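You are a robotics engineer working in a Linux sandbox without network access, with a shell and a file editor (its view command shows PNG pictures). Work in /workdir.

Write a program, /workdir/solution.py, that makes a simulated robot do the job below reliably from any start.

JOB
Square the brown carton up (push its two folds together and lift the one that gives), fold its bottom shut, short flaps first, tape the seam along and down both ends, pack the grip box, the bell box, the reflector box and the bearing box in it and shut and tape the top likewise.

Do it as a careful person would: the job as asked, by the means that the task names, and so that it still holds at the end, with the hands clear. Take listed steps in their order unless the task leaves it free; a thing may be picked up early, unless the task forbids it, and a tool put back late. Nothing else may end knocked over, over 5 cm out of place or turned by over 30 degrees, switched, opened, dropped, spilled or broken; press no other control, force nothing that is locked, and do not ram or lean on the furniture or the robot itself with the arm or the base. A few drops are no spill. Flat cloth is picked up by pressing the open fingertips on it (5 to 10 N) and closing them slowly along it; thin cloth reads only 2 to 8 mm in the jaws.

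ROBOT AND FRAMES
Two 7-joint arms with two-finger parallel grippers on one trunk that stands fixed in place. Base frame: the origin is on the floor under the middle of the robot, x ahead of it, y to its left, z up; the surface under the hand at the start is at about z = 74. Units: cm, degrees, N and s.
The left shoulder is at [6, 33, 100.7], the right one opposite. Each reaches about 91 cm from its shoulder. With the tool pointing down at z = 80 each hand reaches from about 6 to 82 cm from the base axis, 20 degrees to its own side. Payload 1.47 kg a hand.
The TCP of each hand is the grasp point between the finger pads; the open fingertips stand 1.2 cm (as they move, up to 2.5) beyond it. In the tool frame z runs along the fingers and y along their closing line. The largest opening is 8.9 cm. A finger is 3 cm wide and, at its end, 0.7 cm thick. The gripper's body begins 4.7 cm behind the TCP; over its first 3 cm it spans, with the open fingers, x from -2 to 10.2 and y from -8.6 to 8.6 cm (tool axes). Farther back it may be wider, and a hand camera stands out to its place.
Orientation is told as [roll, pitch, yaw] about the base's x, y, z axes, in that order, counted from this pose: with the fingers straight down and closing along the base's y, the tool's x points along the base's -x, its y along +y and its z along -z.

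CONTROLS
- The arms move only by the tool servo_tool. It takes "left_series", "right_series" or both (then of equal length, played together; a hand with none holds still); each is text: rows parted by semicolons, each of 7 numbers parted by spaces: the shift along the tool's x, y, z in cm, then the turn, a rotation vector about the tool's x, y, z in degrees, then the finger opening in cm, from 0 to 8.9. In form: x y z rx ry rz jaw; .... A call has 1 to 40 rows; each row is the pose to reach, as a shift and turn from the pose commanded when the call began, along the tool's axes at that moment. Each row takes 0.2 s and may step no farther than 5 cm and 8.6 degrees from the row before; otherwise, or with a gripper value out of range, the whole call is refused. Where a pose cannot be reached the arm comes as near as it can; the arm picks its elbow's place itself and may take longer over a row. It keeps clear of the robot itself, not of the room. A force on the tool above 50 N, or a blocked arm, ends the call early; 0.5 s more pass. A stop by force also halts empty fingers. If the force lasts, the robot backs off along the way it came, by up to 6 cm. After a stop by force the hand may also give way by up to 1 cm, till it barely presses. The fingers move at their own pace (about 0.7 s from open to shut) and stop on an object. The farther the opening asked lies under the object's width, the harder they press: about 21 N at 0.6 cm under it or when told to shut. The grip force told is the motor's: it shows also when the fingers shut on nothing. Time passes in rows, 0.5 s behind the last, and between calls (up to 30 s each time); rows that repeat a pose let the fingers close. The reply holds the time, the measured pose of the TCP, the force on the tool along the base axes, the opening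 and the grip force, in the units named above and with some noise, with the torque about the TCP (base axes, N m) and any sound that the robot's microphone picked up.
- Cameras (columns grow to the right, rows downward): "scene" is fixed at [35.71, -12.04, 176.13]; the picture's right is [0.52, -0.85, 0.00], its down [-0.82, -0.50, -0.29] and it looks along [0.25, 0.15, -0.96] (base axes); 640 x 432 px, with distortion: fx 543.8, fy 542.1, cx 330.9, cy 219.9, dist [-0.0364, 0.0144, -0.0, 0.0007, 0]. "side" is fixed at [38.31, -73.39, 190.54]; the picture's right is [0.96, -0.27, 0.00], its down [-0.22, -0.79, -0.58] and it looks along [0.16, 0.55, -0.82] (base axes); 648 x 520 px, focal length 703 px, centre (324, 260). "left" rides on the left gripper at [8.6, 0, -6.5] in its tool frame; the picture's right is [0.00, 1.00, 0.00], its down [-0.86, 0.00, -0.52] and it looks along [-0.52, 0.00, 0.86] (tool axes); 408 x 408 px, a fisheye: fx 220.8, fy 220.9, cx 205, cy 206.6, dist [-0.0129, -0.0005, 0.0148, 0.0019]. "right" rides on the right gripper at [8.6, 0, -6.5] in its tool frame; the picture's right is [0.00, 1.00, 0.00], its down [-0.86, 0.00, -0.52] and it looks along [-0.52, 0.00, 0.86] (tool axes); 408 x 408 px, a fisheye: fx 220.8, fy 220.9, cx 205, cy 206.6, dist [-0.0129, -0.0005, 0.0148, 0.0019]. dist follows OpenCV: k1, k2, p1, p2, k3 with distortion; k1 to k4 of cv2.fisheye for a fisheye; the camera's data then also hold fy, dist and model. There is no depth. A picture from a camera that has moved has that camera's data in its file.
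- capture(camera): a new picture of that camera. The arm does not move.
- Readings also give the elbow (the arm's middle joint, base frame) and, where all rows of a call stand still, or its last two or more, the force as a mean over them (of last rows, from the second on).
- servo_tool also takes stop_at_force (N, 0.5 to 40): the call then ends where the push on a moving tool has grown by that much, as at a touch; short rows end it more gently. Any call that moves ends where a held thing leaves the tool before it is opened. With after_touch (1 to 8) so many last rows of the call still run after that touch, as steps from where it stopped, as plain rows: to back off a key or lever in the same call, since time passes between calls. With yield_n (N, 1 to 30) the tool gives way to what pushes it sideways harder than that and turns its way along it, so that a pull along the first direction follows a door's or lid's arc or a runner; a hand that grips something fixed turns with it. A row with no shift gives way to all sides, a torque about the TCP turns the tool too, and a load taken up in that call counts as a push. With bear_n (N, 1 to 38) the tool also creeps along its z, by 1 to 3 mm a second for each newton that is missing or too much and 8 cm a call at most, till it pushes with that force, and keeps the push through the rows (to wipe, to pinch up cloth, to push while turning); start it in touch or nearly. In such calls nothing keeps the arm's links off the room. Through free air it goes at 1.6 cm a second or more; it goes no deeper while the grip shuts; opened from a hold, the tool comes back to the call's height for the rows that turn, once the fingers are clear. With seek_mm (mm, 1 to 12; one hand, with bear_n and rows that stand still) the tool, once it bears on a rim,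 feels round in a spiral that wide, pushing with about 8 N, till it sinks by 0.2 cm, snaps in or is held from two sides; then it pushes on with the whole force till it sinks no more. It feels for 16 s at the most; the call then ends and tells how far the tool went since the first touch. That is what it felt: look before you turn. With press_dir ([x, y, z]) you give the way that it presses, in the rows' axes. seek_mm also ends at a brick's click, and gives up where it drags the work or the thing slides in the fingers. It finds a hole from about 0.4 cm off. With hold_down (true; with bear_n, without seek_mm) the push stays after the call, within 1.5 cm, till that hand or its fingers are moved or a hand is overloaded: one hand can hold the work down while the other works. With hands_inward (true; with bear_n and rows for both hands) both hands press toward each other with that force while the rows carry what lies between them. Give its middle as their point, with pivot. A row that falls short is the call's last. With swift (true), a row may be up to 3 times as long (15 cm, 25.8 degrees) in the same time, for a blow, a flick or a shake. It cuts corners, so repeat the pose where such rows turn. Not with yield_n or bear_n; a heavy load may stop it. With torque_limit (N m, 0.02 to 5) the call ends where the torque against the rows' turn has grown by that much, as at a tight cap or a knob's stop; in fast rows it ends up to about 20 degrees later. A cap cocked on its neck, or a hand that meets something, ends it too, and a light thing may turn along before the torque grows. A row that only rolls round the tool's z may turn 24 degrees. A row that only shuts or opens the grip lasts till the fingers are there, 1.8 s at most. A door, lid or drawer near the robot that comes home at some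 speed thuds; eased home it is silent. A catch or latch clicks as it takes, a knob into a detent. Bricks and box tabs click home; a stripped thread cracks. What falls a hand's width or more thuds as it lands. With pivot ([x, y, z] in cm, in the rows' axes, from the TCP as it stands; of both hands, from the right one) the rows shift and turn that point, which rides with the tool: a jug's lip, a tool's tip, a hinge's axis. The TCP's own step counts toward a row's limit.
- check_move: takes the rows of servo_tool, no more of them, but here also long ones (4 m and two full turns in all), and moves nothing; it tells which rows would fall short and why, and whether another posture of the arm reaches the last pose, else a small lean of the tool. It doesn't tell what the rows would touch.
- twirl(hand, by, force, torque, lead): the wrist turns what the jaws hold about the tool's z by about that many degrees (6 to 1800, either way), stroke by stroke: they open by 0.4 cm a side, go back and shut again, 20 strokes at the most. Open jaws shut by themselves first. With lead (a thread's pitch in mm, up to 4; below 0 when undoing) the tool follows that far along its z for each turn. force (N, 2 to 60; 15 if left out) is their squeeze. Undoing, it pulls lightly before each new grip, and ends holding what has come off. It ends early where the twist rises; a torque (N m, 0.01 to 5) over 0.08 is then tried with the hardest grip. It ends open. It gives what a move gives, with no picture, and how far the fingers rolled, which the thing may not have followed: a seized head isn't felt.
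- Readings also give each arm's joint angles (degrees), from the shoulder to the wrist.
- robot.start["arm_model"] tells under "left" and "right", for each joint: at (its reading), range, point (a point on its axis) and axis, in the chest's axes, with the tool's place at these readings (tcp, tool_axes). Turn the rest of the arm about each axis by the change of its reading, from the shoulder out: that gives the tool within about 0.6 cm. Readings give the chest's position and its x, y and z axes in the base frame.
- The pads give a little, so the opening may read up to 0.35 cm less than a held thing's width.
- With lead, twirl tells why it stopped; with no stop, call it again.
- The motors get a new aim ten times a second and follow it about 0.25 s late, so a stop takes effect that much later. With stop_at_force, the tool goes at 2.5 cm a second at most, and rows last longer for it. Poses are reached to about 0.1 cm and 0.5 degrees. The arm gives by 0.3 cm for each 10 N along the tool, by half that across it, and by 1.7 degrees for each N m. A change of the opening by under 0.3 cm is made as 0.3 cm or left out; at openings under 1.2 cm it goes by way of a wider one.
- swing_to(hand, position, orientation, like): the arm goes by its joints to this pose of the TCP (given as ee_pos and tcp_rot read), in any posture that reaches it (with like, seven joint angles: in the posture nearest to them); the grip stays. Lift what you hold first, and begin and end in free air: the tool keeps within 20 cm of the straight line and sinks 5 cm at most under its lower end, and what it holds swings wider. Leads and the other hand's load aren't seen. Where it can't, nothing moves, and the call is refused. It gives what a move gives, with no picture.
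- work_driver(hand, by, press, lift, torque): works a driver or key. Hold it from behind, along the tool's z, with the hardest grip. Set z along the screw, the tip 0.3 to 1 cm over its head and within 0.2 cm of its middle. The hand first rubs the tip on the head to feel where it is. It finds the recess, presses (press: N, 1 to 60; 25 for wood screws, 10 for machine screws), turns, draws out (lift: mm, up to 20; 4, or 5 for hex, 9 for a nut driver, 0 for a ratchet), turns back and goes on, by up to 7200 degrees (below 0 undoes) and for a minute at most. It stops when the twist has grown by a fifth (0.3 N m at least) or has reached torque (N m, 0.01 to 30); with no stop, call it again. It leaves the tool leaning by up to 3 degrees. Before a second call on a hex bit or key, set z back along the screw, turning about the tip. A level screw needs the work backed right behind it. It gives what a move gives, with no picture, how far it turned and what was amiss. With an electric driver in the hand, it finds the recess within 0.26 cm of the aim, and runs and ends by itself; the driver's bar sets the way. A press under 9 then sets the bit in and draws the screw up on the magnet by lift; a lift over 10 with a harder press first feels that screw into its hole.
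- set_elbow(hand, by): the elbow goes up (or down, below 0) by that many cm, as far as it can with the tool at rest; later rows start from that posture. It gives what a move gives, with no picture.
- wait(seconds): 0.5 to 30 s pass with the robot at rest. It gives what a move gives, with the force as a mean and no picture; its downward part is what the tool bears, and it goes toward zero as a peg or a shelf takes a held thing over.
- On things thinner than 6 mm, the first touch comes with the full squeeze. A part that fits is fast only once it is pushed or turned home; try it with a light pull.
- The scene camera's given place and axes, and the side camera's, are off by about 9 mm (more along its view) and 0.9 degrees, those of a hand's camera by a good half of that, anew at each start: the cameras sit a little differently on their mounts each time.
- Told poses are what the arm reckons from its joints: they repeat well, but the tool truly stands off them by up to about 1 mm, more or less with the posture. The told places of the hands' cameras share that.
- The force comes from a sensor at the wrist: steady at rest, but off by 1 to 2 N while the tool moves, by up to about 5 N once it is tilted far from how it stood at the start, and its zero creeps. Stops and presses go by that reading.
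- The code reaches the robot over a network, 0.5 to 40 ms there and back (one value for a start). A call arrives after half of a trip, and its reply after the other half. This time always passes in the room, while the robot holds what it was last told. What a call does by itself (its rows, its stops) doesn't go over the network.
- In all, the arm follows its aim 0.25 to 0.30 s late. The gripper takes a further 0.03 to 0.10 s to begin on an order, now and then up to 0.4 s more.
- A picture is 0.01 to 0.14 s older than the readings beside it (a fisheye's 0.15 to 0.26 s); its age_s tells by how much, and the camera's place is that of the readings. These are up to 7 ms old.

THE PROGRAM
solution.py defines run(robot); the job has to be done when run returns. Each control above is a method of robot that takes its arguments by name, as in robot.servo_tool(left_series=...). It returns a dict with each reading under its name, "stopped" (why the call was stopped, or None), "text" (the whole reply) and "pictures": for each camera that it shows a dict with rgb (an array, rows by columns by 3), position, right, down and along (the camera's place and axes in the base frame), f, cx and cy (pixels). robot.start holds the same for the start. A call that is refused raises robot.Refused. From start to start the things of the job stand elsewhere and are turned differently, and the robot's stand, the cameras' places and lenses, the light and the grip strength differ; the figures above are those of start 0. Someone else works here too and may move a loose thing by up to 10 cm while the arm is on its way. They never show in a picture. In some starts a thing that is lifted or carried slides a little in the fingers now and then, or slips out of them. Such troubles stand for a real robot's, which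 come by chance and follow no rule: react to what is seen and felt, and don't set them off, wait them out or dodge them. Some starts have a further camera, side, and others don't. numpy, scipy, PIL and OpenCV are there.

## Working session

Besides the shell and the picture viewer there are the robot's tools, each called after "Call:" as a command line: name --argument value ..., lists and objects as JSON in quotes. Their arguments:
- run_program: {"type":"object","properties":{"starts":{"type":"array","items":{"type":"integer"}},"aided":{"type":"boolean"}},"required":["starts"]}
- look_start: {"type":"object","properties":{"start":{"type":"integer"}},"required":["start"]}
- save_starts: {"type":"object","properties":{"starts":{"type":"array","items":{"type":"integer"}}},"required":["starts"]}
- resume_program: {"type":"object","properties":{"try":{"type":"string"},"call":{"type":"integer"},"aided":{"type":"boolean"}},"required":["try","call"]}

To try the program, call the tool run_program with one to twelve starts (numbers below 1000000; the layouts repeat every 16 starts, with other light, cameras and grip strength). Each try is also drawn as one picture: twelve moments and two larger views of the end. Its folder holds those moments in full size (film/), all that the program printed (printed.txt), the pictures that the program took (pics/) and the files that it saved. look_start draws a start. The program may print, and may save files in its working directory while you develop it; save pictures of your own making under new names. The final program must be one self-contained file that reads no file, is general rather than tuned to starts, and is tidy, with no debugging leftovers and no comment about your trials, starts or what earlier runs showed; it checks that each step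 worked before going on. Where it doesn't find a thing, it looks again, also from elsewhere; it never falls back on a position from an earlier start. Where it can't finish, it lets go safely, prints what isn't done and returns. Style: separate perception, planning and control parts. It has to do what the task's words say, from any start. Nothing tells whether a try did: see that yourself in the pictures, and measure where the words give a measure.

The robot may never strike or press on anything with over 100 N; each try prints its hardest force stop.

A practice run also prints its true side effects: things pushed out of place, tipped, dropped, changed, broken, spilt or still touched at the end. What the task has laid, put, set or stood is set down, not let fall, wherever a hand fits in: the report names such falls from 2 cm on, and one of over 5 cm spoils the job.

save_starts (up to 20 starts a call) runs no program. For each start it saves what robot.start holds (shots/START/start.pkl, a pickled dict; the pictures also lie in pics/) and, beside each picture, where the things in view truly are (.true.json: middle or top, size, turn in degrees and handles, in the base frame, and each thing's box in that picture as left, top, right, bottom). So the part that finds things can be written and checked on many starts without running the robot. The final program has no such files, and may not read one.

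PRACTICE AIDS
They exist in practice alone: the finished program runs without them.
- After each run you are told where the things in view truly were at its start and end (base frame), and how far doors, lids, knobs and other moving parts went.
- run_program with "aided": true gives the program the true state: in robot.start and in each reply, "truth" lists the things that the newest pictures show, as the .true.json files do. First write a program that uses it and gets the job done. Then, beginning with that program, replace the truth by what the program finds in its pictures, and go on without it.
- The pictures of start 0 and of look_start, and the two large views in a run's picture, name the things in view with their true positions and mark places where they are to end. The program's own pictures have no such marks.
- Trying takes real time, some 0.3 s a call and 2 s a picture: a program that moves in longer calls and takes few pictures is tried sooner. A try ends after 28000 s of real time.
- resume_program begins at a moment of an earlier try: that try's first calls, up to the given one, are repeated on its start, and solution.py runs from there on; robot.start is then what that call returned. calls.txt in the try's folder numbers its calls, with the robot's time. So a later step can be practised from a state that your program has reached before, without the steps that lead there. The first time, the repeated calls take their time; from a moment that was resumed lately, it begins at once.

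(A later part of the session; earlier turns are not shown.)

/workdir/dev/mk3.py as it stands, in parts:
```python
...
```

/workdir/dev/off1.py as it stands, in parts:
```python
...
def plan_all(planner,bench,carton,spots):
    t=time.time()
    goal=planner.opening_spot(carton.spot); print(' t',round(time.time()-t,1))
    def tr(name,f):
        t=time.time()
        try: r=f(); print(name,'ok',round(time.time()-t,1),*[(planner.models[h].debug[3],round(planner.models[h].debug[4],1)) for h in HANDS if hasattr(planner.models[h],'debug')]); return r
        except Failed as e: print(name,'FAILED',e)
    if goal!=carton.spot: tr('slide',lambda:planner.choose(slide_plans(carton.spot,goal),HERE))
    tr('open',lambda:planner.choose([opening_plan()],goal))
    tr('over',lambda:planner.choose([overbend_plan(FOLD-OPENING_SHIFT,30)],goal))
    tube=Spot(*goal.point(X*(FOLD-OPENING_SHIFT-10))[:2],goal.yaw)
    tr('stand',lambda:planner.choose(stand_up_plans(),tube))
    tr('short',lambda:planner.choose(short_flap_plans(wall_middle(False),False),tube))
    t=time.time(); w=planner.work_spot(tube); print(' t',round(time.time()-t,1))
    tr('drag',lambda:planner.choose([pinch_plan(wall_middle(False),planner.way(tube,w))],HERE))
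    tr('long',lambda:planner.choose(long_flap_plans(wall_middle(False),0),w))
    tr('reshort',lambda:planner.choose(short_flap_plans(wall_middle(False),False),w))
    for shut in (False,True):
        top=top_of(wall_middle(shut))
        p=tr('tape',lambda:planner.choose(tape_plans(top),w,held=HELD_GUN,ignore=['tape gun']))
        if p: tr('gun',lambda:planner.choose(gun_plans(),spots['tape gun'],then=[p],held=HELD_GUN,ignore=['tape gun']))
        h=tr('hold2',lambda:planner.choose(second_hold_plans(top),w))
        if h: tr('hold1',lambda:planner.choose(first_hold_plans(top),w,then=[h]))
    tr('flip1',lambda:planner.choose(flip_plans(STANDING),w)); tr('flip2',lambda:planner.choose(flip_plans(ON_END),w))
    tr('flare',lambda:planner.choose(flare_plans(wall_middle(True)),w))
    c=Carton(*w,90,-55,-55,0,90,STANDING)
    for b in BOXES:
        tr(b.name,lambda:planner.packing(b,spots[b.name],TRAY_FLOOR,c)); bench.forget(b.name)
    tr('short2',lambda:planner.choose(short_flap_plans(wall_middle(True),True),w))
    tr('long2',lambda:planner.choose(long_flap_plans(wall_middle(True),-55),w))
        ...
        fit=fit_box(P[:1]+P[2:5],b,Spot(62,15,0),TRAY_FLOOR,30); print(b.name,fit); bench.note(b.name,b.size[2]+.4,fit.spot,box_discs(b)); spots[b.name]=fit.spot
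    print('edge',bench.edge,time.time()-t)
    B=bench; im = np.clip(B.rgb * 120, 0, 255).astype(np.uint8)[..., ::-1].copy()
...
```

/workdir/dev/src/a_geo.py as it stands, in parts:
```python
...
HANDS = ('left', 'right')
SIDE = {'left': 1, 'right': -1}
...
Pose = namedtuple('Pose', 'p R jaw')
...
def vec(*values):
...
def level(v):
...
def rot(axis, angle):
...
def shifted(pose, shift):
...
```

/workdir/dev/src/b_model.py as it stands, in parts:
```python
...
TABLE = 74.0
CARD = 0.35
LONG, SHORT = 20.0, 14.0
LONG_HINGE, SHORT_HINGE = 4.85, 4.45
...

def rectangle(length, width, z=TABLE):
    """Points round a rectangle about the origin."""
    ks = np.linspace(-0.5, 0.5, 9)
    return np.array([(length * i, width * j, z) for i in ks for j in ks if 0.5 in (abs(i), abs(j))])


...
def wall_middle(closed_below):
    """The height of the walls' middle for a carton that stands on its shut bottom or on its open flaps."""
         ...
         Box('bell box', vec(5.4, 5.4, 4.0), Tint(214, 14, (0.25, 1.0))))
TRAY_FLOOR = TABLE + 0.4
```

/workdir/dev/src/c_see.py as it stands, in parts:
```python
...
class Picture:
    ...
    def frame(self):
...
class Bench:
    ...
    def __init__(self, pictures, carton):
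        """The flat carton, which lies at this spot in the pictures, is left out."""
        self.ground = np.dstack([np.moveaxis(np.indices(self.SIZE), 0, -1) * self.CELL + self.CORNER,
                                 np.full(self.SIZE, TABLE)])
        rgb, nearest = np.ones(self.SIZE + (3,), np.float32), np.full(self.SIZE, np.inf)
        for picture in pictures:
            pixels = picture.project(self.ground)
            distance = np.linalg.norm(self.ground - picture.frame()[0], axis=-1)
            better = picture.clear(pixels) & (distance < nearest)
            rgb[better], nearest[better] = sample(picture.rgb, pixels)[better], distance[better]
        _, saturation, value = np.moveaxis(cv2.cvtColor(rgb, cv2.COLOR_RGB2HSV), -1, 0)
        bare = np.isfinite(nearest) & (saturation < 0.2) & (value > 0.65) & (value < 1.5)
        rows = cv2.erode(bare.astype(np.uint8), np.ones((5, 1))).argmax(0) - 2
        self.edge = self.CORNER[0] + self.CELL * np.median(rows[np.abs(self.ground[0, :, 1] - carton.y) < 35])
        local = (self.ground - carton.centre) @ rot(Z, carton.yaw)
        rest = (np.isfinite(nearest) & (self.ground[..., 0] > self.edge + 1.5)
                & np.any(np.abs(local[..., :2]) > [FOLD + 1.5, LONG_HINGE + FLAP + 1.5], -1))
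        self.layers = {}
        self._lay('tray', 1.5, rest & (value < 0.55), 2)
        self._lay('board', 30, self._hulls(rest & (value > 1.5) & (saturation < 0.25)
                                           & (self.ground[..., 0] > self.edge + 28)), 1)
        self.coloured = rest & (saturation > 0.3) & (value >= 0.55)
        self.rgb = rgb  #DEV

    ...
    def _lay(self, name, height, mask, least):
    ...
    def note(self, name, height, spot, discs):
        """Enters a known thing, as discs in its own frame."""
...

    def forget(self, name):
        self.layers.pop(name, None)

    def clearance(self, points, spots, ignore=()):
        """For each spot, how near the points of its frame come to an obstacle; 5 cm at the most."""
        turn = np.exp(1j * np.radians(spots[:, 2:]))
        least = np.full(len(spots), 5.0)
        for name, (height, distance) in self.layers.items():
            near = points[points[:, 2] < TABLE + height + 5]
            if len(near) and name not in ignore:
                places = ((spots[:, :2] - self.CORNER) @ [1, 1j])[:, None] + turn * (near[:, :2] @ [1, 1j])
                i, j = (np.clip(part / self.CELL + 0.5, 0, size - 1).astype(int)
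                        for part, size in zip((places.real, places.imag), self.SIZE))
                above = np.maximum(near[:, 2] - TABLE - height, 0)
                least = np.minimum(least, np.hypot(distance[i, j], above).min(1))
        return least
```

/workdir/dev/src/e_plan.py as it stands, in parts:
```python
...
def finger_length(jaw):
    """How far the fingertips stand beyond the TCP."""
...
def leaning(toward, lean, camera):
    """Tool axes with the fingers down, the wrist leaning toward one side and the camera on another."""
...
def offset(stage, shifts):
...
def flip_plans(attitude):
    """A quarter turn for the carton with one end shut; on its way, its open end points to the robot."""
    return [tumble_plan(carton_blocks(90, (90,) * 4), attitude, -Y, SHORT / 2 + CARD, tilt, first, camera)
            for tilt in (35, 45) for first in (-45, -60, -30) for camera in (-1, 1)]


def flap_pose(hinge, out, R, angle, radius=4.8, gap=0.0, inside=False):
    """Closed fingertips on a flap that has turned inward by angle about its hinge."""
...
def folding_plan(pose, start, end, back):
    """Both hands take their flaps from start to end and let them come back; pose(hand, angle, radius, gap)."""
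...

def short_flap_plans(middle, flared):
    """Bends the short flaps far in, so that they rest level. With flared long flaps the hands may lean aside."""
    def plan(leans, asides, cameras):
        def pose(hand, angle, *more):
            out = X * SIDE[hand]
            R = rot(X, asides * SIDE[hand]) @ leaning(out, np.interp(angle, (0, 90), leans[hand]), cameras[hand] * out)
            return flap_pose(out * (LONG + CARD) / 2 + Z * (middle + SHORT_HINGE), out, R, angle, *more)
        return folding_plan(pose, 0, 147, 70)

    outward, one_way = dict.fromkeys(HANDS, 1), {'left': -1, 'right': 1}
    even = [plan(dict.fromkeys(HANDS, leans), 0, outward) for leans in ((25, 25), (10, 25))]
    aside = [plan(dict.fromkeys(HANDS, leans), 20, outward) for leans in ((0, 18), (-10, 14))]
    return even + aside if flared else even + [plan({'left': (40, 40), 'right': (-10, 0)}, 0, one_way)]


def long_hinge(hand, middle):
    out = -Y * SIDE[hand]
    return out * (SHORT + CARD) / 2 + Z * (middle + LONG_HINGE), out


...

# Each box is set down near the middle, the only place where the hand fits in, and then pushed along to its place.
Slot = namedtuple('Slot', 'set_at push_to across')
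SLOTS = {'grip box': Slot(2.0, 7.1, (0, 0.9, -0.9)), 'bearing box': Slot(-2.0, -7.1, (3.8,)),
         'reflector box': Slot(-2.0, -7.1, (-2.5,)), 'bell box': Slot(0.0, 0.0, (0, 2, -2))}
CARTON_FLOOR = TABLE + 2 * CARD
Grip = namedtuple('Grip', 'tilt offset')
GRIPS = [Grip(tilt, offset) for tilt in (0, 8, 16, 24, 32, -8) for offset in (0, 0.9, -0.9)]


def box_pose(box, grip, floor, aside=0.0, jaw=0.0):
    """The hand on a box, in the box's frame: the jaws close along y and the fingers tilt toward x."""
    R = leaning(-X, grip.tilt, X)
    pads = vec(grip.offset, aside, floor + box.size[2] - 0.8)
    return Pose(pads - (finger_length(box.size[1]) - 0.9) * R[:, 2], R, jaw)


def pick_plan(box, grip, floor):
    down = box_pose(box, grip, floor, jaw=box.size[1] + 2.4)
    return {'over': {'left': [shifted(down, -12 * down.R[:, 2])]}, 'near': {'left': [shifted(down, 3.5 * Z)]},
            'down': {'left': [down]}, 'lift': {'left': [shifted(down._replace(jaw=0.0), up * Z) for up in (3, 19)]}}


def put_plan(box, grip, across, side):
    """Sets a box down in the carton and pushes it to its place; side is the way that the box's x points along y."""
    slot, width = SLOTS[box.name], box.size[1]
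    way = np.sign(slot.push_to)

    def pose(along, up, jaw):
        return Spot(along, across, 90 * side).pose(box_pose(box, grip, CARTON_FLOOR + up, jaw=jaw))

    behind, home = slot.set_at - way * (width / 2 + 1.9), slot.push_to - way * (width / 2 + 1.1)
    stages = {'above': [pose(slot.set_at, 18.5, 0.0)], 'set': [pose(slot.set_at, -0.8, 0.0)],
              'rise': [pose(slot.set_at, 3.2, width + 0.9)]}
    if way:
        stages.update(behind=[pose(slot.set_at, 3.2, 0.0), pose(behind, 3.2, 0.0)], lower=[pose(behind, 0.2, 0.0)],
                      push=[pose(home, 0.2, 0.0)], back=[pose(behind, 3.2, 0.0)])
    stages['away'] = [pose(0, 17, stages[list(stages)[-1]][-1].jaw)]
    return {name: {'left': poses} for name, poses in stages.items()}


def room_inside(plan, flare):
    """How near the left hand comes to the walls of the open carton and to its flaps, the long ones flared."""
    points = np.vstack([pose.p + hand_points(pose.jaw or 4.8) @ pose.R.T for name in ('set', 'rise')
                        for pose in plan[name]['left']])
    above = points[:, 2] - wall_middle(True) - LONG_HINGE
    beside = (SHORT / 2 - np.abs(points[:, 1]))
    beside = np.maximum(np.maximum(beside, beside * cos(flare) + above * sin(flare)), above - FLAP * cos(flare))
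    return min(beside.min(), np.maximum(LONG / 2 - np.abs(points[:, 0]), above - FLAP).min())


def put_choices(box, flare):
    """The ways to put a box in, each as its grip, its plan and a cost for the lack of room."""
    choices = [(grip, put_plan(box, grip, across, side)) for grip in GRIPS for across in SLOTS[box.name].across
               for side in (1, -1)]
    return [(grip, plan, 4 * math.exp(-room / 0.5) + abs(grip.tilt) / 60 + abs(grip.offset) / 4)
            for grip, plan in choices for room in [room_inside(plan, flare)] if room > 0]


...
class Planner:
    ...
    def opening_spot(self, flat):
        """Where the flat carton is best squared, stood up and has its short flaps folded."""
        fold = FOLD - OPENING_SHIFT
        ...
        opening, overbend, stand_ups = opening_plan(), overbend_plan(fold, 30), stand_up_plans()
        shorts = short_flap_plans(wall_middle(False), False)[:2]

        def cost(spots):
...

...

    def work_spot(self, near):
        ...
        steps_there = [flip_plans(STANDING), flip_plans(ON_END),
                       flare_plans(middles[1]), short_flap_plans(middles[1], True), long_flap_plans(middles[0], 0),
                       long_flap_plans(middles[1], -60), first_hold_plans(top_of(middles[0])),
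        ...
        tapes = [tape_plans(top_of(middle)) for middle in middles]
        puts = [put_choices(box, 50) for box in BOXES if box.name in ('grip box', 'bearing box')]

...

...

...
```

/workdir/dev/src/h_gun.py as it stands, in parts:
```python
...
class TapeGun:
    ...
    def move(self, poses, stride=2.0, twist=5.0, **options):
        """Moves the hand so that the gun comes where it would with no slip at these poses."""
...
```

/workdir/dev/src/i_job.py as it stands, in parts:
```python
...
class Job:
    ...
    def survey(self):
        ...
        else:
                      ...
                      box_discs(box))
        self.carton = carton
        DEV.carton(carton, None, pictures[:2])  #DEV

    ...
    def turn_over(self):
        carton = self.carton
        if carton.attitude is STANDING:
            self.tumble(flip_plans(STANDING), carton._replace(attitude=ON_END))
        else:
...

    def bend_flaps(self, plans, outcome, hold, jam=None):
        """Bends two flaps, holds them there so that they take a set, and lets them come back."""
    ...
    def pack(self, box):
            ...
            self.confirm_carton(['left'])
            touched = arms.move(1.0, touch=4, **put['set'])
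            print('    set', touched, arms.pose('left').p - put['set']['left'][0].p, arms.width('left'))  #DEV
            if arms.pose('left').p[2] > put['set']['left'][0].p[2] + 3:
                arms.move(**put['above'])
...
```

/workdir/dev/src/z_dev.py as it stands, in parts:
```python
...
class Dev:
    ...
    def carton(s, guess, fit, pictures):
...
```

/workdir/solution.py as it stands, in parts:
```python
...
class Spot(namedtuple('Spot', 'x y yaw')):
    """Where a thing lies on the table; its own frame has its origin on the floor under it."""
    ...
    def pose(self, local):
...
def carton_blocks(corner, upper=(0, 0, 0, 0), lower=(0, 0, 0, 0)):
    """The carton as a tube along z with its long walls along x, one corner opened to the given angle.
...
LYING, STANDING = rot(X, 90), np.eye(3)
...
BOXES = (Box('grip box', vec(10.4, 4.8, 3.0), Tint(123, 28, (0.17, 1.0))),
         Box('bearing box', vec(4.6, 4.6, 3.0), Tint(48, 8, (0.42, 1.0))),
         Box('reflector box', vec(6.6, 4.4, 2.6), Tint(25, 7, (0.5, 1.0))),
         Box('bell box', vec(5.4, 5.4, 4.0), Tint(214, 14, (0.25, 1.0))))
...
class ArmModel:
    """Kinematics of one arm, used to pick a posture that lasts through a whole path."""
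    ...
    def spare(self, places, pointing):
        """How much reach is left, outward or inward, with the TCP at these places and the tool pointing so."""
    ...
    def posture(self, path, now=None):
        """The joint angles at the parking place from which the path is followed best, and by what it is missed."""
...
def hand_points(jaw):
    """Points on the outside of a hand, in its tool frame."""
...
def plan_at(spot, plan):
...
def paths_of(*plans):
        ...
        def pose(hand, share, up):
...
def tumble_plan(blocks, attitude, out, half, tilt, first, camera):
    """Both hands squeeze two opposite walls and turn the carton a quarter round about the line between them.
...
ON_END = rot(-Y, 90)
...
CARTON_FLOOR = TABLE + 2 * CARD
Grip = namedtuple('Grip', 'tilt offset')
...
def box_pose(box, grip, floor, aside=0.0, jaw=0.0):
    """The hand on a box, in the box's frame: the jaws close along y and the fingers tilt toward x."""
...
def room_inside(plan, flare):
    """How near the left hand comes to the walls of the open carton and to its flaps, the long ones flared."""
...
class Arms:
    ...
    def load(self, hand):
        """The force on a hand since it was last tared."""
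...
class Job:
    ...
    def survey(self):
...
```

View /tmp/m.png

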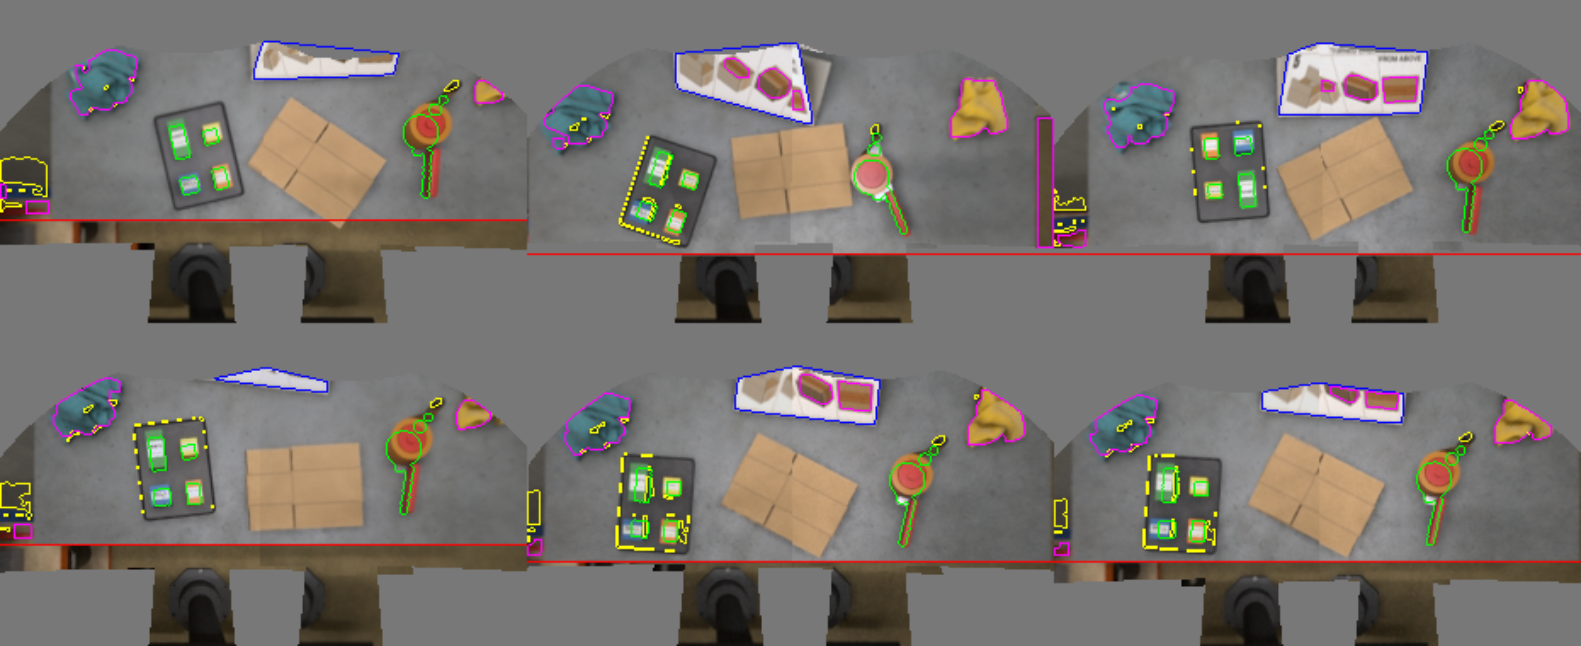

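```bash
cd /tmp/w; cat > r.py <<'E'
exec(open('/workdir/solution.py').read())
for flare in (55,66):
  for box in BOXES:
    print(box.name,flare,'rows tilt, cols y_tip -3..4')
    for t in (0,4,8,12,16,20,24,28,32):
        row=[]
        for y in range(-3,5):
            p=[Spot(2,y,90).pose(box_pose(box,Grip(t,0),CARTON_FLOOR+u,jaw=j)) for u,j in ((-0.1,box.size[1]),(3,box.size[1]+.9))]
            row.append(room_inside({'set':{'left':p[:1]},'rise':{'left':p[1:]}},flare))
        if max(row)>0.2 and box.name in('reflector box','bearing box'): print('  ',t,np.round(row,1))
E
python r.py
```

```text
grip box 55 rows tilt, cols y_tip -3..4
bearing box 55 rows tilt, cols y_tip -3..4
   0 [ 0.6  0.5 -0.1 -0.7 -1.3 -1.8 -2.4 -3. ]
   4 [ 0.2  0.6  0.6  0.2 -0.4 -1.  -1.6 -2.1]
   8 [-0.5  0.1  0.6  0.6  0.4 -0.1 -0.7 -1.3]
   12 [-1.2 -0.7 -0.1  0.5  0.6  0.6  0.1 -0.5]
   16 [-2.  -1.4 -0.8 -0.3  0.3  0.6  0.6  0.3]
   20 [-2.7 -2.2 -1.6 -1.  -0.5  0.5  0.6  0.6]
   24 [-3.5 -2.9 -2.4 -1.8 -1.   0.   0.6  0.6]
   28 [-4.3 -3.7 -3.1 -2.4 -1.4 -0.4  0.6  0.6]
   32 [-5.  -4.5 -3.8 -2.8 -1.8 -0.8 -0.   0.5]
reflector box 55 rows tilt, cols y_tip -3..4
   0 [ 0.6  0.2 -0.4 -1.  -1.6 -2.1 -2.7 -3.3]
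   4 [-0.1  0.5  0.4 -0.1 -0.7 -1.3 -1.9 -2.4]
   8 [-0.8 -0.2  0.4  0.7  0.1 -0.4 -1.  -1.6]
   12 [-1.5 -1.  -0.4  0.2  0.7  0.4 -0.2 -0.8]
   16 [-2.3 -1.7 -1.1 -0.6  0.   0.7  0.6  0. ]
   20 [-3.1 -2.5 -1.9 -1.3 -0.5  0.5  0.7  0.7]
   24 [-3.8 -3.3 -2.7 -2.  -1.   0.   0.7  0.7]
   28 [-4.6 -4.  -3.4 -2.4 -1.4 -0.4  0.6  0.7]
   32 [-5.4 -4.8 -3.8 -2.8 -1.8 -0.9 -0.4  0.2]
bell box 55 rows tilt, cols y_tip -3..4
grip box 66 rows tilt, cols y_tip -3..4
bearing box 66 rows tilt, cols y_tip -3..4
   0 [ 0.6  0.6  0.2 -0.2 -0.6 -1.  -1.4 -1.8]
   4 [ 0.6  0.6  0.6  0.6  0.2 -0.2 -0.6 -1. ]
   8 [ 0.1  0.5  0.6  0.6  0.6  0.6  0.2 -0.3]
   12 [-0.6 -0.2  0.2  0.6  0.6  0.6  0.6  0.5]
   16 [-1.3 -0.9 -0.5 -0.1  0.3  0.6  0.6  0.6]
   20 [-2.  -1.6 -1.2 -0.8 -0.4  0.5  0.6  0.6]
   24 [-2.8 -2.4 -1.9 -1.5 -1.   0.   0.6  0.6]
   28 [-3.5 -3.1 -2.7 -2.3 -1.4 -0.4  0.6  0.6]
   32 [-4.3 -3.9 -3.5 -2.8 -1.8 -0.8  0.2  0.6]
reflector box 66 rows tilt, cols y_tip -3..4
   0 [ 0.7  0.2 -0.2 -0.6 -1.  -1.4 -1.8 -2.2]
   4 [ 0.4  0.7  0.7  0.2 -0.2 -0.6 -1.  -1.4]
   8 [-0.2  0.2  0.6  0.7  0.6  0.2 -0.2 -0.6]
   12 [-0.9 -0.5 -0.1  0.3  0.7  0.7  0.6  0.2]
   16 [-1.6 -1.2 -0.8 -0.4  0.   0.7  0.7  0.7]
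   20 [-2.4 -2.  -1.5 -1.1 -0.5  0.5  0.7  0.7]
   24 [-3.1 -2.7 -2.3 -1.9 -1.   0.   0.7  0.7]
   28 [-3.9 -3.5 -3.1 -2.4 -1.4 -0.4  0.6  0.7]
   32 [-4.6 -4.2 -3.8 -2.8 -1.8 -0.8  0.   0.5]
bell box 66 rows tilt, cols y_tip -3..4
```

```bash
cd /workdir/dev/src; python - <<'E'
def sub(f,a,b):
    s=open(f).read(); assert a in s,(f,a); open(f,'w').write(s.replace(a,b,1))
def cut(f,a,b,new):
    s=open(f).read(); i=s.index(a); j=s.index(b,i); open(f,'w').write(s[:i]+new+s[j:])
cut('e_plan.py','def short_flap_plans(','def long_hinge(','''def short_flap_plans(middle):
    """Bends the short flaps far in, so that they rest level. The first plan is for a carton that stands
    crosswise; in the others the right hand reaches over it to the far flap."""
    def plan(leans, twists, aside):
        def pose(hand, angle, *more):
            out = X * SIDE[hand]
            R = leaning(out, np.interp(angle, (0, 90, 150), leans[hand]), rot(Z, twists[hand]) @ out)
            R = rot(X, aside * SIDE[hand]) @ R
            return flap_pose(out * (LONG + CARD) / 2 + Z * (middle + SHORT_HINGE), out, R, angle, *more)
        return folding_plan(pose, 0, 151, 70)

    return [plan(dict.fromkeys(HANDS, (20, 25, 20)), dict.fromkeys(HANDS, 0), 0),
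            *[plan({'left': (25, 32, 22), 'right': leans}, {'left': 30, 'right': 0}, 8)
              for leans in ((-12, 0, 0), (-22, -5, -5), (-32, -10, -10))]]


''')
sub('e_plan.py','short_flap_plans(wall_middle(False), False)[:2]','short_flap_plans(wall_middle(False))[:1]')
sub('e_plan.py','short_flap_plans(middles[1], True)','short_flap_plans(middles[1])')
sub('i_job.py','''        carton = self.carton
        flared = max(carton.left_flap, carton.right_flap) < -25
        self.bend_flaps(short_flap_plans(carton.middle, flared), carton._replace(short_flaps=88), 20)''','''        self.bend_flaps(short_flap_plans(self.carton.middle), self.carton._replace(short_flaps=88), 20)''')
sub('e_plan.py','for first in (-45, -60, -30) for camera','for first in (-45, -60, -72) for camera')
cut('e_plan.py','# Each box is set down near','def room_inside(','''# Each box is set down near the middle, the only place where the hand fits in, and then pushed along to its place.
Slot = namedtuple('Slot', 'set_at push_to across')
SLOTS = {'grip box': Slot(-2.0, -7.1, (0.0, 0.9)), 'bearing box': Slot(2.0, 7.1, (3.8,)),
         'reflector box': Slot(2.0, 7.1, (-2.5,)), 'bell box': Slot(0.0, 0.0, (1.5, 3.0))}
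CARTON_FLOOR = TABLE + 2 * CARD
Grip = namedtuple('Grip', 'tilt offset')


def box_pose(box, grip, floor, jaw):
    """The hand on a box, in the box's frame: the jaws close along y and the fingers tilt toward x."""
    R = leaning(-X, grip.tilt, X)
    pads = vec(grip.offset, 0, floor + box.size[2] - 0.8)
    return Pose(pads - (finger_length(box.size[1]) - 0.9) * R[:, 2], R, jaw)


def pick_plan(box, grip, floor):
    down = box_pose(box, grip, floor, box.size[1] + 2.4)
    return {'over': {'left': [shifted(down, -12 * down.R[:, 2])]}, 'near': {'left': [shifted(down, 3.5 * Z)]},
            'down': {'left': [down]}, 'lift': {'left': [shifted(down._replace(jaw=0.0), up * Z) for up in (3, 19)]}}


def put_plan(box, grip, across):
    """Sets a box down in the carton, its length across it, and pushes it to its place with closed fingers."""
    slot, width = SLOTS[box.name], box.size[1]
    way = np.sign(slot.push_to)

    def carrying(up, jaw=0.0):
        return Spot(slot.set_at, across, 90).pose(box_pose(box, grip, CARTON_FLOOR + up, jaw))

    def pushing(along, up):
        tips = vec(along, across + min(grip.offset, 0.8), CARTON_FLOOR + 1.4 + up)
        R = rot(Y, 12 if way < 0 else 0) @ leaning(-Y, 10 + 3.3 * tips[1], Y)
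        return Pose(tips - finger_length(0) * R[:, 2], R, 0.0)

    stages = {'above': [carrying(18.5)], 'set': [carrying(0)], 'rise': [carrying(3.2, width + 0.9)]}
    if way:
        behind, home = slot.set_at - way * (width / 2 + 2.0), slot.push_to - way * (width / 2 + 0.9)
        stages.update(behind=[pushing(behind, 3)], lower=[pushing(behind, 0)], push=[pushing(home, 0)],
                      back=[pushing(home - 2 * way, 0.5), pushing(0, 4)])
    stages['away'] = [pushing(0, 18) if way else carrying(18.5, width + 0.9)]
    return {name: {'left': poses} for name, poses in stages.items()}


''')
sub('e_plan.py','''    choices = [(grip, put_plan(box, grip, across, side)) for grip in GRIPS for across in SLOTS[box.name].across
               for side in (1, -1)]
    return [(grip, plan, 4 * math.exp(-room / 0.5) + abs(grip.tilt) / 60 + abs(grip.offset) / 4)
            for grip, plan in choices for room in [room_inside(plan, flare)] if room > 0]''','''    grips = [Grip(tilt, offset) for tilt in range(0, 29, 4) for offset in (0, 0.8, 1.6, 2.4)
             if offset <= box.size[0] / 2 - 1.5]
    choices = [(grip, put_plan(box, grip, across)) for grip in grips for across in SLOTS[box.name].across]
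    return [(grip, plan, 4 * math.exp(-room / 0.5) + grip.tilt / 60 + grip.offset / 3)
            for grip, plan in choices for room in [room_inside(plan, flare)] if room > -0.3]''')
sub('e_plan.py',"""        puts = [put_choices(box, 50) for box in BOXES if box.name in ('grip box', 'bearing box')]""","""        puts = [put_choices(box, 55) for box in BOXES if box.size[0] > box.size[1]]""")
sub('i_job.py','''            touched = arms.move(1.0, touch=4, **put['set'])''','''            touched = arms.move(1.0, touch=4, **offset(put['set'], {'left': -0.8 * Z}))''')
sub('i_job.py',"put['set']['left'][0].p[2] + 3:","put['set']['left'][0].p[2] + 2.2:")
# tray
sub('c_see.py','''        self._lay('tray', 1.5, rest & (value < 0.55), 2)
''','''        self.value = np.minimum(value, 1.1)
''')
sub('c_see.py','''    def forget(self, name):''','''    def note_tray(self, near):
        """Finds the dark tray by its rim, within a few cm of a place, and enters it."""
        rim = rectangle(*TRAY)
        grid = np.meshgrid(*[np.arange(-8, 8.1, 0.5)] * 2, np.arange(0, 180, 3))
        spots = np.stack(grid, -1).reshape(-1, 3) + level(near)
        inner, outer = (self.value[self._cells(rectangle(*TRAY + margin), spots)].mean(1) for margin in (-1.2, 2.4))
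        spot = Spot(*spots[np.argmax(outer - inner)])
        self.note('tray rim', 1.4, spot, [(x, y, 0.6) for x, y, _ in rectangle(*TRAY - 1, count=57)])
        self._lay('tray', 1.4, np.all(np.abs((self.ground - spot.centre) @ rot(Z, spot.yaw))[..., :2] < TRAY / 2, -1), 1)

    def _cells(self, points, spots):
        """The cells under the points of each spot's frame."""
        places = (spots[:, :2] - self.CORNER) @ [[1], [1j]] + np.exp(1j * np.radians(spots[:, 2:])) * (points[:, :2] @ [1, 1j])
        return tuple(np.clip(part / self.CELL + 0.5, 0, size - 1).astype(int)
                     for part, size in zip((places.real, places.imag), self.SIZE))

    def forget(self, name):''')
sub('c_see.py','''        rim = rectangle(*TRAY)
''','')
sub('c_see.py','''        turn = np.exp(1j * np.radians(spots[:, 2:]))
''','')
sub('c_see.py','''                places = ((spots[:, :2] - self.CORNER) @ [1, 1j])[:, None] + turn * (near[:, :2] @ [1, 1j])
                i, j = (np.clip(part / self.CELL + 0.5, 0, size - 1).astype(int)
                        for part, size in zip((places.real, places.imag), self.SIZE))
''','')
sub('c_see.py','distance[i, j]','distance[self._cells(near, spots)]')
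sub('b_model.py','''def rectangle(length, width, z=TABLE):
    """Points round a rectangle about the origin."""
    ks = np.linspace(-0.5, 0.5, 9)
    return np.array([(length * i, width * j, z) for''','''def rectangle(length, width, count=9):
    """Points on the table round a rectangle about the origin."""
    ks = np.linspace(-0.5, 0.5, count)
    return np.array([(length * i, width * j, TABLE) for''')
sub('b_model.py','TRAY_FLOOR = TABLE + 0.4','TRAY, TRAY_FLOOR = vec(28, 21), TABLE + 0.4')
sub('i_job.py','''        self.carton = carton
''','''        self.bench.note_tray(np.median([self.spots[box.name] for box in BOXES], 0))
        self.carton = carton
''')
sub('../off1.py',"    print('edge'","    bench.note_tray(np.median([spots[b.name] for b in BOXES],0))\n    print('edge'")
s=open('../off1.py').read().replace(',False),tube','),tube').replace(',False),w','),w').replace(',True),w','),w'); open('../off1.py','w').write(s)
E
cd /workdir; dev/mk3.py stop=7; cd /tmp/w; for s in 7 5 10 4 8; do python /workdir/dev/off1.py $s > o$s.txt & done; wait; grep -h "work spot\|FAIL\|edge\|packing\|no post" o*.txt; tail -42 o7.txt; python -c "
import cv2,numpy as np
ims=[cv2.imread(f'/tmp/w/b{s}.png') for s in (7,5,10,4,8)]+[cv2.imread('/workdir/runs/033_start8/bench.png')]
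cv2.imwrite('/tmp/m.png',cv2.resize(np.vstack([np.hstack(ims[i:i+3]) for i in (0,3)]),None,fx=1.3,fy=1.3))"
```

```text
ok 2033 lines
edge 40.0 12.076912879943848
  no posture for 1
work spot [ 54.5 -15.  197.7] [[0.8, 1.3, 0.0, 0.2, 0.0, 0.0, 0.0, 0.0, 0.4, 0.5, 1.8, 1.8, 0.4, 0.0]]
  no posture for 0
  no posture for 4
  no posture for 5
  no posture for 2
  no posture for 3
  no posture for 5
  no posture for 4
  no posture for 11
  packing cost 4.7
  packing cost 1.8
  packing cost 11.7
  packing cost 2.3
edge 49.5 12.33632516860962
  no posture for 1
  no posture for 5
work spot [ 61.  -11.  188.3] [[0.8, 4.6, 0.0, 0.4, 0.0, 0.0, 0.0, 0.0, 0.5, 0.7, 2.9, 5.7, 3.0, 0.0]]
  no posture for 0
  packing cost 7.0
  packing cost 11.5
  packing cost 14.8
  packing cost 3.1
edge 40.0 8.120515584945679
  no posture for 1
  no posture for 3
  no posture for 5
  no posture for 7
work spot [ 56.5  -5.2 199. ] [[1.2, 1.7, 0.0, 0.3, 0.0, 0.0, 0.0, 0.0, 0.4, 0.5, 1.4, 1.3, 0.1, 0.1]]
  no posture for 0
  no posture for 5
  no posture for 5
  no posture for 11
  no posture for 3
  no posture for 9
  packing cost 3.8
  packing cost 1.8
  packing cost 9.7
  packing cost 1.2
edge 50.0 14.638939619064331
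  no posture for 1
work spot [ 61.5 -10.9 187. ] [[1.0, 20.7, 0.0, 0.4, 0.0, 0.0, 0.0, 0.0, 0.6, 0.8, 3.1, 7.2, 2.6, 20.0]]
  no posture for 0
  no posture for 5
  no posture for 3
  packing cost 8.0
  packing cost 5.6
  packing cost 16.5
  packing cost 3.2
edge 44.5 6.681828022003174
  no posture for 1
work spot [ 61.5  -0.9 185.7] [[0.6, 1.0, 0.0, 0.5, 0.0, 0.0, 0.0, 0.0, 0.6, 0.8, 1.7, 1.4, 0.0, 0.0]]
  no posture for 3
  no posture for 5
  no posture for 3
  no posture for 11
  no posture for 9
  packing cost 5.5
  packing cost 1.7
  packing cost 11.3
  packing cost 1.7
drag ok 0.2 (43, np.float64(1.0)) (78, np.float64(0.9))
  costs [0.  0.2 0.3]
long ok 0.3 (81, np.float64(0.9)) (79, np.float64(1.0))
  costs [132159.3     18.4      0.7      0.5]
reshort ok 0.4 (29, np.float64(0.9)) (85, np.float64(0.9))
  costs [9.5 1.9 0.6]
tape ok 0.3 (29, np.float64(0.9)) (74, np.float64(1.2))
  costs [  271.5     1.1 83024.6     0.5     0.6     0.8]
gun ok 0.5 (29, np.float64(0.9)) (71, np.float64(0.8))
  costs [0.  0.2 0.3]
hold2 ok 0.2 (82, np.float64(1.0)) (71, np.float64(0.8))
  costs [0.  0.2]
hold1 ok 0.2 (86, np.float64(0.9)) (71, np.float64(0.8))
  costs [9.1 2.5 0.8]
tape ok 0.3 (86, np.float64(0.9)) (73, np.float64(1.2))
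  costs [  271.5     1.1 83024.6     0.5     0.6     0.8]
gun ok 0.4 (86, np.float64(0.9)) (71, np.float64(0.8))
  costs [0.  0.2 0.3]
hold2 ok 0.1 (82, np.float64(1.0)) (71, np.float64(0.8))
  costs [0.  0.2]
  no posture for 0
hold1 ok 0.2 (64, np.float64(0.7)) (71, np.float64(0.8))
  costs [ 15.6  15.3   3.    1.6   2.6   1.  117.  117.2   5.5   5.7   1.8   1.9]
  no posture for 5
  no posture for 3
flip1 ok 1.0 (11, np.float64(6.5)) (65, np.float64(1.1))
  costs [31.9 32.  21.  21.2 20.7 20.8 95.8 95.9 23.5 23.6 21.6 21.8]
flip2 ok 0.5 (28, np.float64(1.1)) (62, np.float64(1.2))
  costs [0.  0.2 0.3]
flare ok 0.3 (81, np.float64(0.8)) (84, np.float64(1.0))
  packing cost 8.0
grip box ok 0.4 (60, np.float64(0.7)) (84, np.float64(1.0))
  packing cost 5.6
bearing box ok 0.3 (60, np.float64(0.9)) (84, np.float64(1.0))
  packing cost 16.5
reflector box ok 0.2 (65, np.float64(0.7)) (84, np.float64(1.0))
  packing cost 3.2
bell box ok 0.1 (64, np.float64(0.7)) (84, np.float64(1.0))
  costs [132159.4      2.8      0.4      0.5]
short2 ok 0.1 (29, np.float64(0.9)) (81, np.float64(0.9))
  costs [0.  0.2 0.3]
long2 ok 0.1 (81, np.float64(0.9)) (79, np.float64(1.0))
```

View /tmp/m.png

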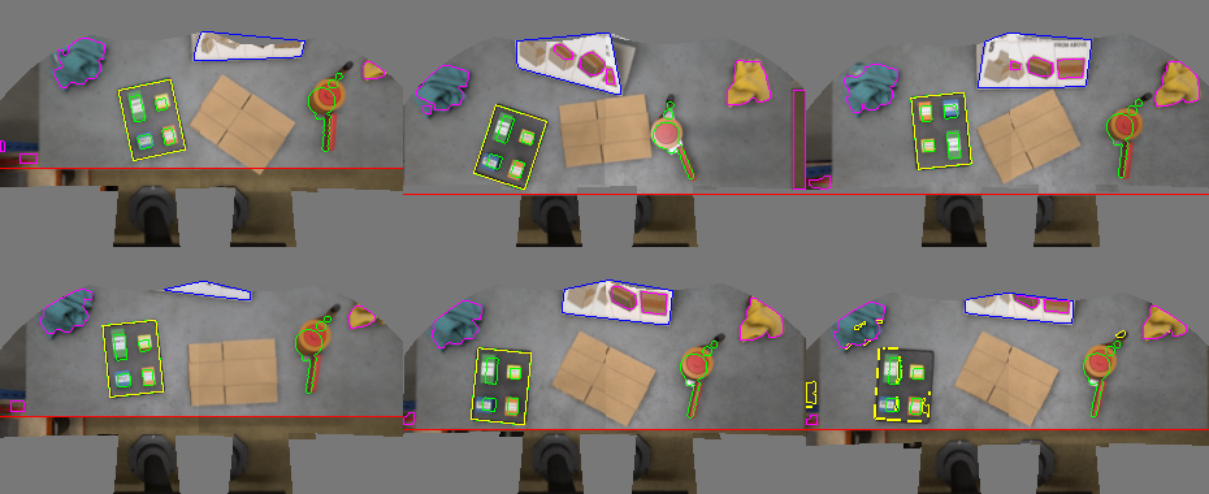

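```bash
cd /tmp/w; cat > r.py <<'E'
exec(open('/workdir/solution.py').read())
out,st=pickle.load(open('/workdir/runs/030_start7/survey.pkl','rb'))
M={h:ArmModel(h,st) for h in HANDS}
for name,att in (('flip1',STANDING),('flip2',ON_END)):
  for spot in (Spot(61,-14,185),Spot(55,-15,198),Spot(57,-3,195)):
    print(name,spot)
    for tilt,first in ((35,-45),(35,-60),(35,-72),(45,-60),(25,-60)):
        s=f'  {tilt} {first}'
        for h in HANDS:
            for cam in (-1,1):
                p=plan_at(spot,tumble_plan(carton_blocks(90,(90,)*4),att,-Y,7.35,tilt,first,cam)); path=paths_of(p)[h]
                q,m=M[h].posture(path); sp=M[h].spare(np.array([a.p for a in path]),np.array([a.R[:,2] for a in path])).min()
                low=min((a.p+hand_points(5)@a.R.T)[:,2].min() for a in path)-74
                s+=f' | {h[0]}{cam:+d} miss {m:3.1f} room {M[h].debug[3]:2d} sp {sp:4.1f} low {low:3.1f}'
        print(s)
E
python r.py
```

```text
flip1 Spot(x=61, y=-14, yaw=185)
  35 -45 | l-1 miss 0.0 room 48 sp  6.5 low 6.3 | l+1 miss 6.0 room  0 sp  6.5 low 6.3 | r-1 miss 0.0 room 50 sp -0.2 low 6.3 | r+1 miss 8.0 room  0 sp -0.2 low 6.3
  35 -60 | l-1 miss 0.0 room 34 sp  9.4 low 6.1 | l+1 miss 3.6 room  2 sp  9.4 low 6.6 | r-1 miss 0.0 room 62 sp  3.0 low 6.1 | r+1 miss 10.3 room  0 sp  3.0 low 6.6
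  35 -72 | l-1 miss 0.0 room 27 sp 11.9 low 5.7 | l+1 miss 1.2 room  8 sp 11.9 low 5.7 | r-1 miss 0.0 room 70 sp  5.8 low 5.7 | r+1 miss 12.0 room  0 sp  5.8 low 5.7
  45 -60 | l-1 miss 0.0 room 17 sp  6.7 low 6.9 | l+1 miss 0.0 room 40 sp  6.7 low 6.9 | r-1 miss 0.0 room 63 sp  1.4 low 6.9 | r+1 miss 11.9 room  0 sp  1.4 low 6.9
  25 -60 | l-1 miss 0.0 room 48 sp 11.7 low 3.8 | l+1 miss 1.3 room  8 sp 11.7 low 6.1 | r-1 miss 0.0 room 62 sp  4.7 low 3.8 | r+1 miss 0.1 room  0 sp  4.7 low 6.1
flip1 Spot(x=55, y=-15, yaw=198)
  35 -45 | l-1 miss 0.0 room  7 sp 11.4 low 6.3 | l+1 miss 0.2 room 27 sp 11.4 low 6.3 | r-1 miss 0.8 room 41 sp -1.7 low 6.3 | r+1 miss 8.0 room  0 sp -1.7 low 6.3
  35 -60 | l-1 miss 0.7 room  0 sp  9.7 low 6.1 | l+1 miss 0.0 room 25 sp  9.7 low 6.6 | r-1 miss 0.0 room 57 sp  1.3 low 6.1 | r+1 miss 13.2 room  0 sp  1.3 low 6.6
  35 -72 | l-1 miss 3.3 room  0 sp  9.0 low 5.7 | l+1 miss 0.0 room 15 sp  9.0 low 5.7 | r-1 miss 0.0 room 67 sp  4.0 low 5.7 | r+1 miss 15.8 room  0 sp  4.0 low 5.7
  45 -60 | l-1 miss 0.0 room  4 sp 10.6 low 6.9 | l+1 miss 0.0 room 27 sp 10.6 low 6.9 | r-1 miss 0.0 room 57 sp  0.4 low 6.9 | r+1 miss 15.1 room  0 sp  0.4 low 6.9
  25 -60 | l-1 miss 0.0 room 16 sp 10.3 low 3.8 | l+1 miss 0.0 room 21 sp 10.3 low 6.1 | r-1 miss 0.0 room 58 sp  2.5 low 3.8 | r+1 miss 0.1 room  0 sp  2.5 low 6.1
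flip1 Spot(x=57, y=-3, yaw=195)
  35 -45 | l-1 miss 0.0 room 37 sp  9.7 low 6.3 | l+1 miss 0.0 room 11 sp  9.7 low 6.3 | r-1 miss 0.0 room 49 sp -0.2 low 6.3 | r+1 miss 7.7 room  0 sp -0.2 low 6.3
  35 -60 | l-1 miss 0.0 room 26 sp  7.3 low 6.1 | l+1 miss 0.0 room 20 sp  7.3 low 6.6 | r-1 miss 0.0 room 62 sp  3.0 low 6.1 | r+1 miss 12.2 room  0 sp  3.0 low 6.6
  35 -72 | l-1 miss 0.0 room 21 sp  6.2 low 5.7 | l+1 miss 0.0 room 13 sp  6.2 low 5.7 | r-1 miss 0.0 room 70 sp  5.9 low 5.7 | r+1 miss 11.2 room  0 sp  5.9 low 5.7
  45 -60 | l-1 miss 0.0 room 11 sp  6.3 low 6.9 | l+1 miss 0.0 room 16 sp  6.3 low 6.9 | r-1 miss 0.0 room 62 sp  1.3 low 6.9 | r+1 miss 12.4 room  0 sp  1.3 low 6.9
  25 -60 | l-1 miss 0.0 room 41 sp  9.7 low 3.8 | l+1 miss 0.0 room 20 sp  9.7 low 6.1 | r-1 miss 0.0 room 62 sp  4.8 low 3.8 | r+1 miss 0.1 room  0 sp  4.8 low 6.1
flip2 Spot(x=61, y=-14, yaw=185)
  35 -45 | l-1 miss 0.0 room 47 sp  5.7 low 1.0 | l+1 miss 7.3 room  0 sp  5.7 low 1.0 | r-1 miss 0.0 room 43 sp  0.1 low 1.0 | r+1 miss 8.8 room  0 sp  0.1 low 1.0
  35 -60 | l-1 miss 0.0 room 33 sp  8.8 low 0.8 | l+1 miss 4.2 room  5 sp  8.8 low 1.3 | r-1 miss 0.0 room 57 sp  3.4 low 0.8 | r+1 miss 10.5 room  0 sp  3.4 low 1.3
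  35 -72 | l-1 miss 0.0 room 27 sp 11.3 low 0.7 | l+1 miss 1.3 room  0 sp 11.3 low 1.7 | r-1 miss 0.0 room 64 sp  6.4 low 0.7 | r+1 miss 10.3 room  0 sp  6.4 low 1.7
  45 -60 | l-1 miss 0.0 room 16 sp  6.5 low 1.6 | l+1 miss 0.0 room 39 sp  6.5 low 1.6 | r-1 miss 0.0 room 58 sp  2.1 low 1.6 | r+1 miss 11.5 room  0 sp  2.1 low 1.6
  25 -60 | l-1 miss 0.0 room 47 sp 10.7 low -1.6 | l+1 miss 2.6 room 10 sp 10.7 low 1.1 | r-1 miss 0.0 room 55 sp  4.6 low -1.6 | r+1 miss 0.1 room  0 sp  4.6 low 1.1
flip2 Spot(x=55, y=-15, yaw=198)
  35 -45 | l-1 miss 0.0 room  7 sp 11.2 low 1.0 | l+1 miss 0.0 room 25 sp 11.2 low 1.0 | r-1 miss 0.4 room 37 sp -1.4 low 1.0 | r+1 miss 8.5 room  0 sp -1.4 low 1.0
  35 -60 | l-1 miss 0.9 room  0 sp  9.7 low 0.8 | l+1 miss 0.0 room 23 sp  9.7 low 1.3 | r-1 miss 0.0 room 55 sp  1.8 low 0.8 | r+1 miss 12.3 room  0 sp  1.8 low 1.3
  35 -72 | l-1 miss 3.2 room  0 sp  9.0 low 0.7 | l+1 miss 0.0 room 14 sp  9.0 low 1.7 | r-1 miss 0.0 room 63 sp  4.7 low 0.7 | r+1 miss 14.1 room  0 sp  4.7 low 1.7
  45 -60 | l-1 miss 0.0 room  4 sp 10.4 low 1.6 | l+1 miss 0.0 room 26 sp 10.4 low 1.6 | r-1 miss 0.0 room 57 sp  1.3 low 1.6 | r+1 miss 15.0 room  0 sp  1.3 low 1.6
  25 -60 | l-1 miss 0.0 room 16 sp 10.3 low -1.6 | l+1 miss 0.0 room 20 sp 10.3 low 1.1 | r-1 miss 0.0 room 52 sp  2.7 low -1.6 | r+1 miss 0.1 room  0 sp  2.7 low 1.1
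flip2 Spot(x=57, y=-3, yaw=195)
  35 -45 | l-1 miss 0.0 room 36 sp  9.5 low 1.0 | l+1 miss 0.0 room 13 sp  9.5 low 1.0 | r-1 miss 0.0 room 43 sp  0.1 low 1.0 | r+1 miss 8.6 room  0 sp  0.1 low 1.0
  35 -60 | l-1 miss 0.0 room 25 sp  7.3 low 0.8 | l+1 miss 0.0 room 21 sp  7.3 low 1.3 | r-1 miss 0.0 room 57 sp  3.4 low 0.8 | r+1 miss 11.8 room  0 sp  3.4 low 1.3
  35 -72 | l-1 miss 0.0 room 21 sp  6.3 low 0.7 | l+1 miss 0.0 room 11 sp  6.3 low 1.7 | r-1 miss 0.0 room 64 sp  6.4 low 0.7 | r+1 miss 9.6 room  0 sp  6.4 low 1.7
  45 -60 | l-1 miss 0.0 room 12 sp  6.1 low 1.6 | l+1 miss 0.0 room 20 sp  6.1 low 1.6 | r-1 miss 0.0 room 57 sp  2.0 low 1.6 | r+1 miss 9.9 room  0 sp  2.0 low 1.6
  25 -60 | l-1 miss 0.0 room 41 sp  9.7 low -1.6 | l+1 miss 0.0 room 19 sp  9.7 low 1.1 | r-1 miss 0.0 room 55 sp  4.7 low -1.6 | r+1 miss 0.1 room  0 sp  4.7 low 1.1
```

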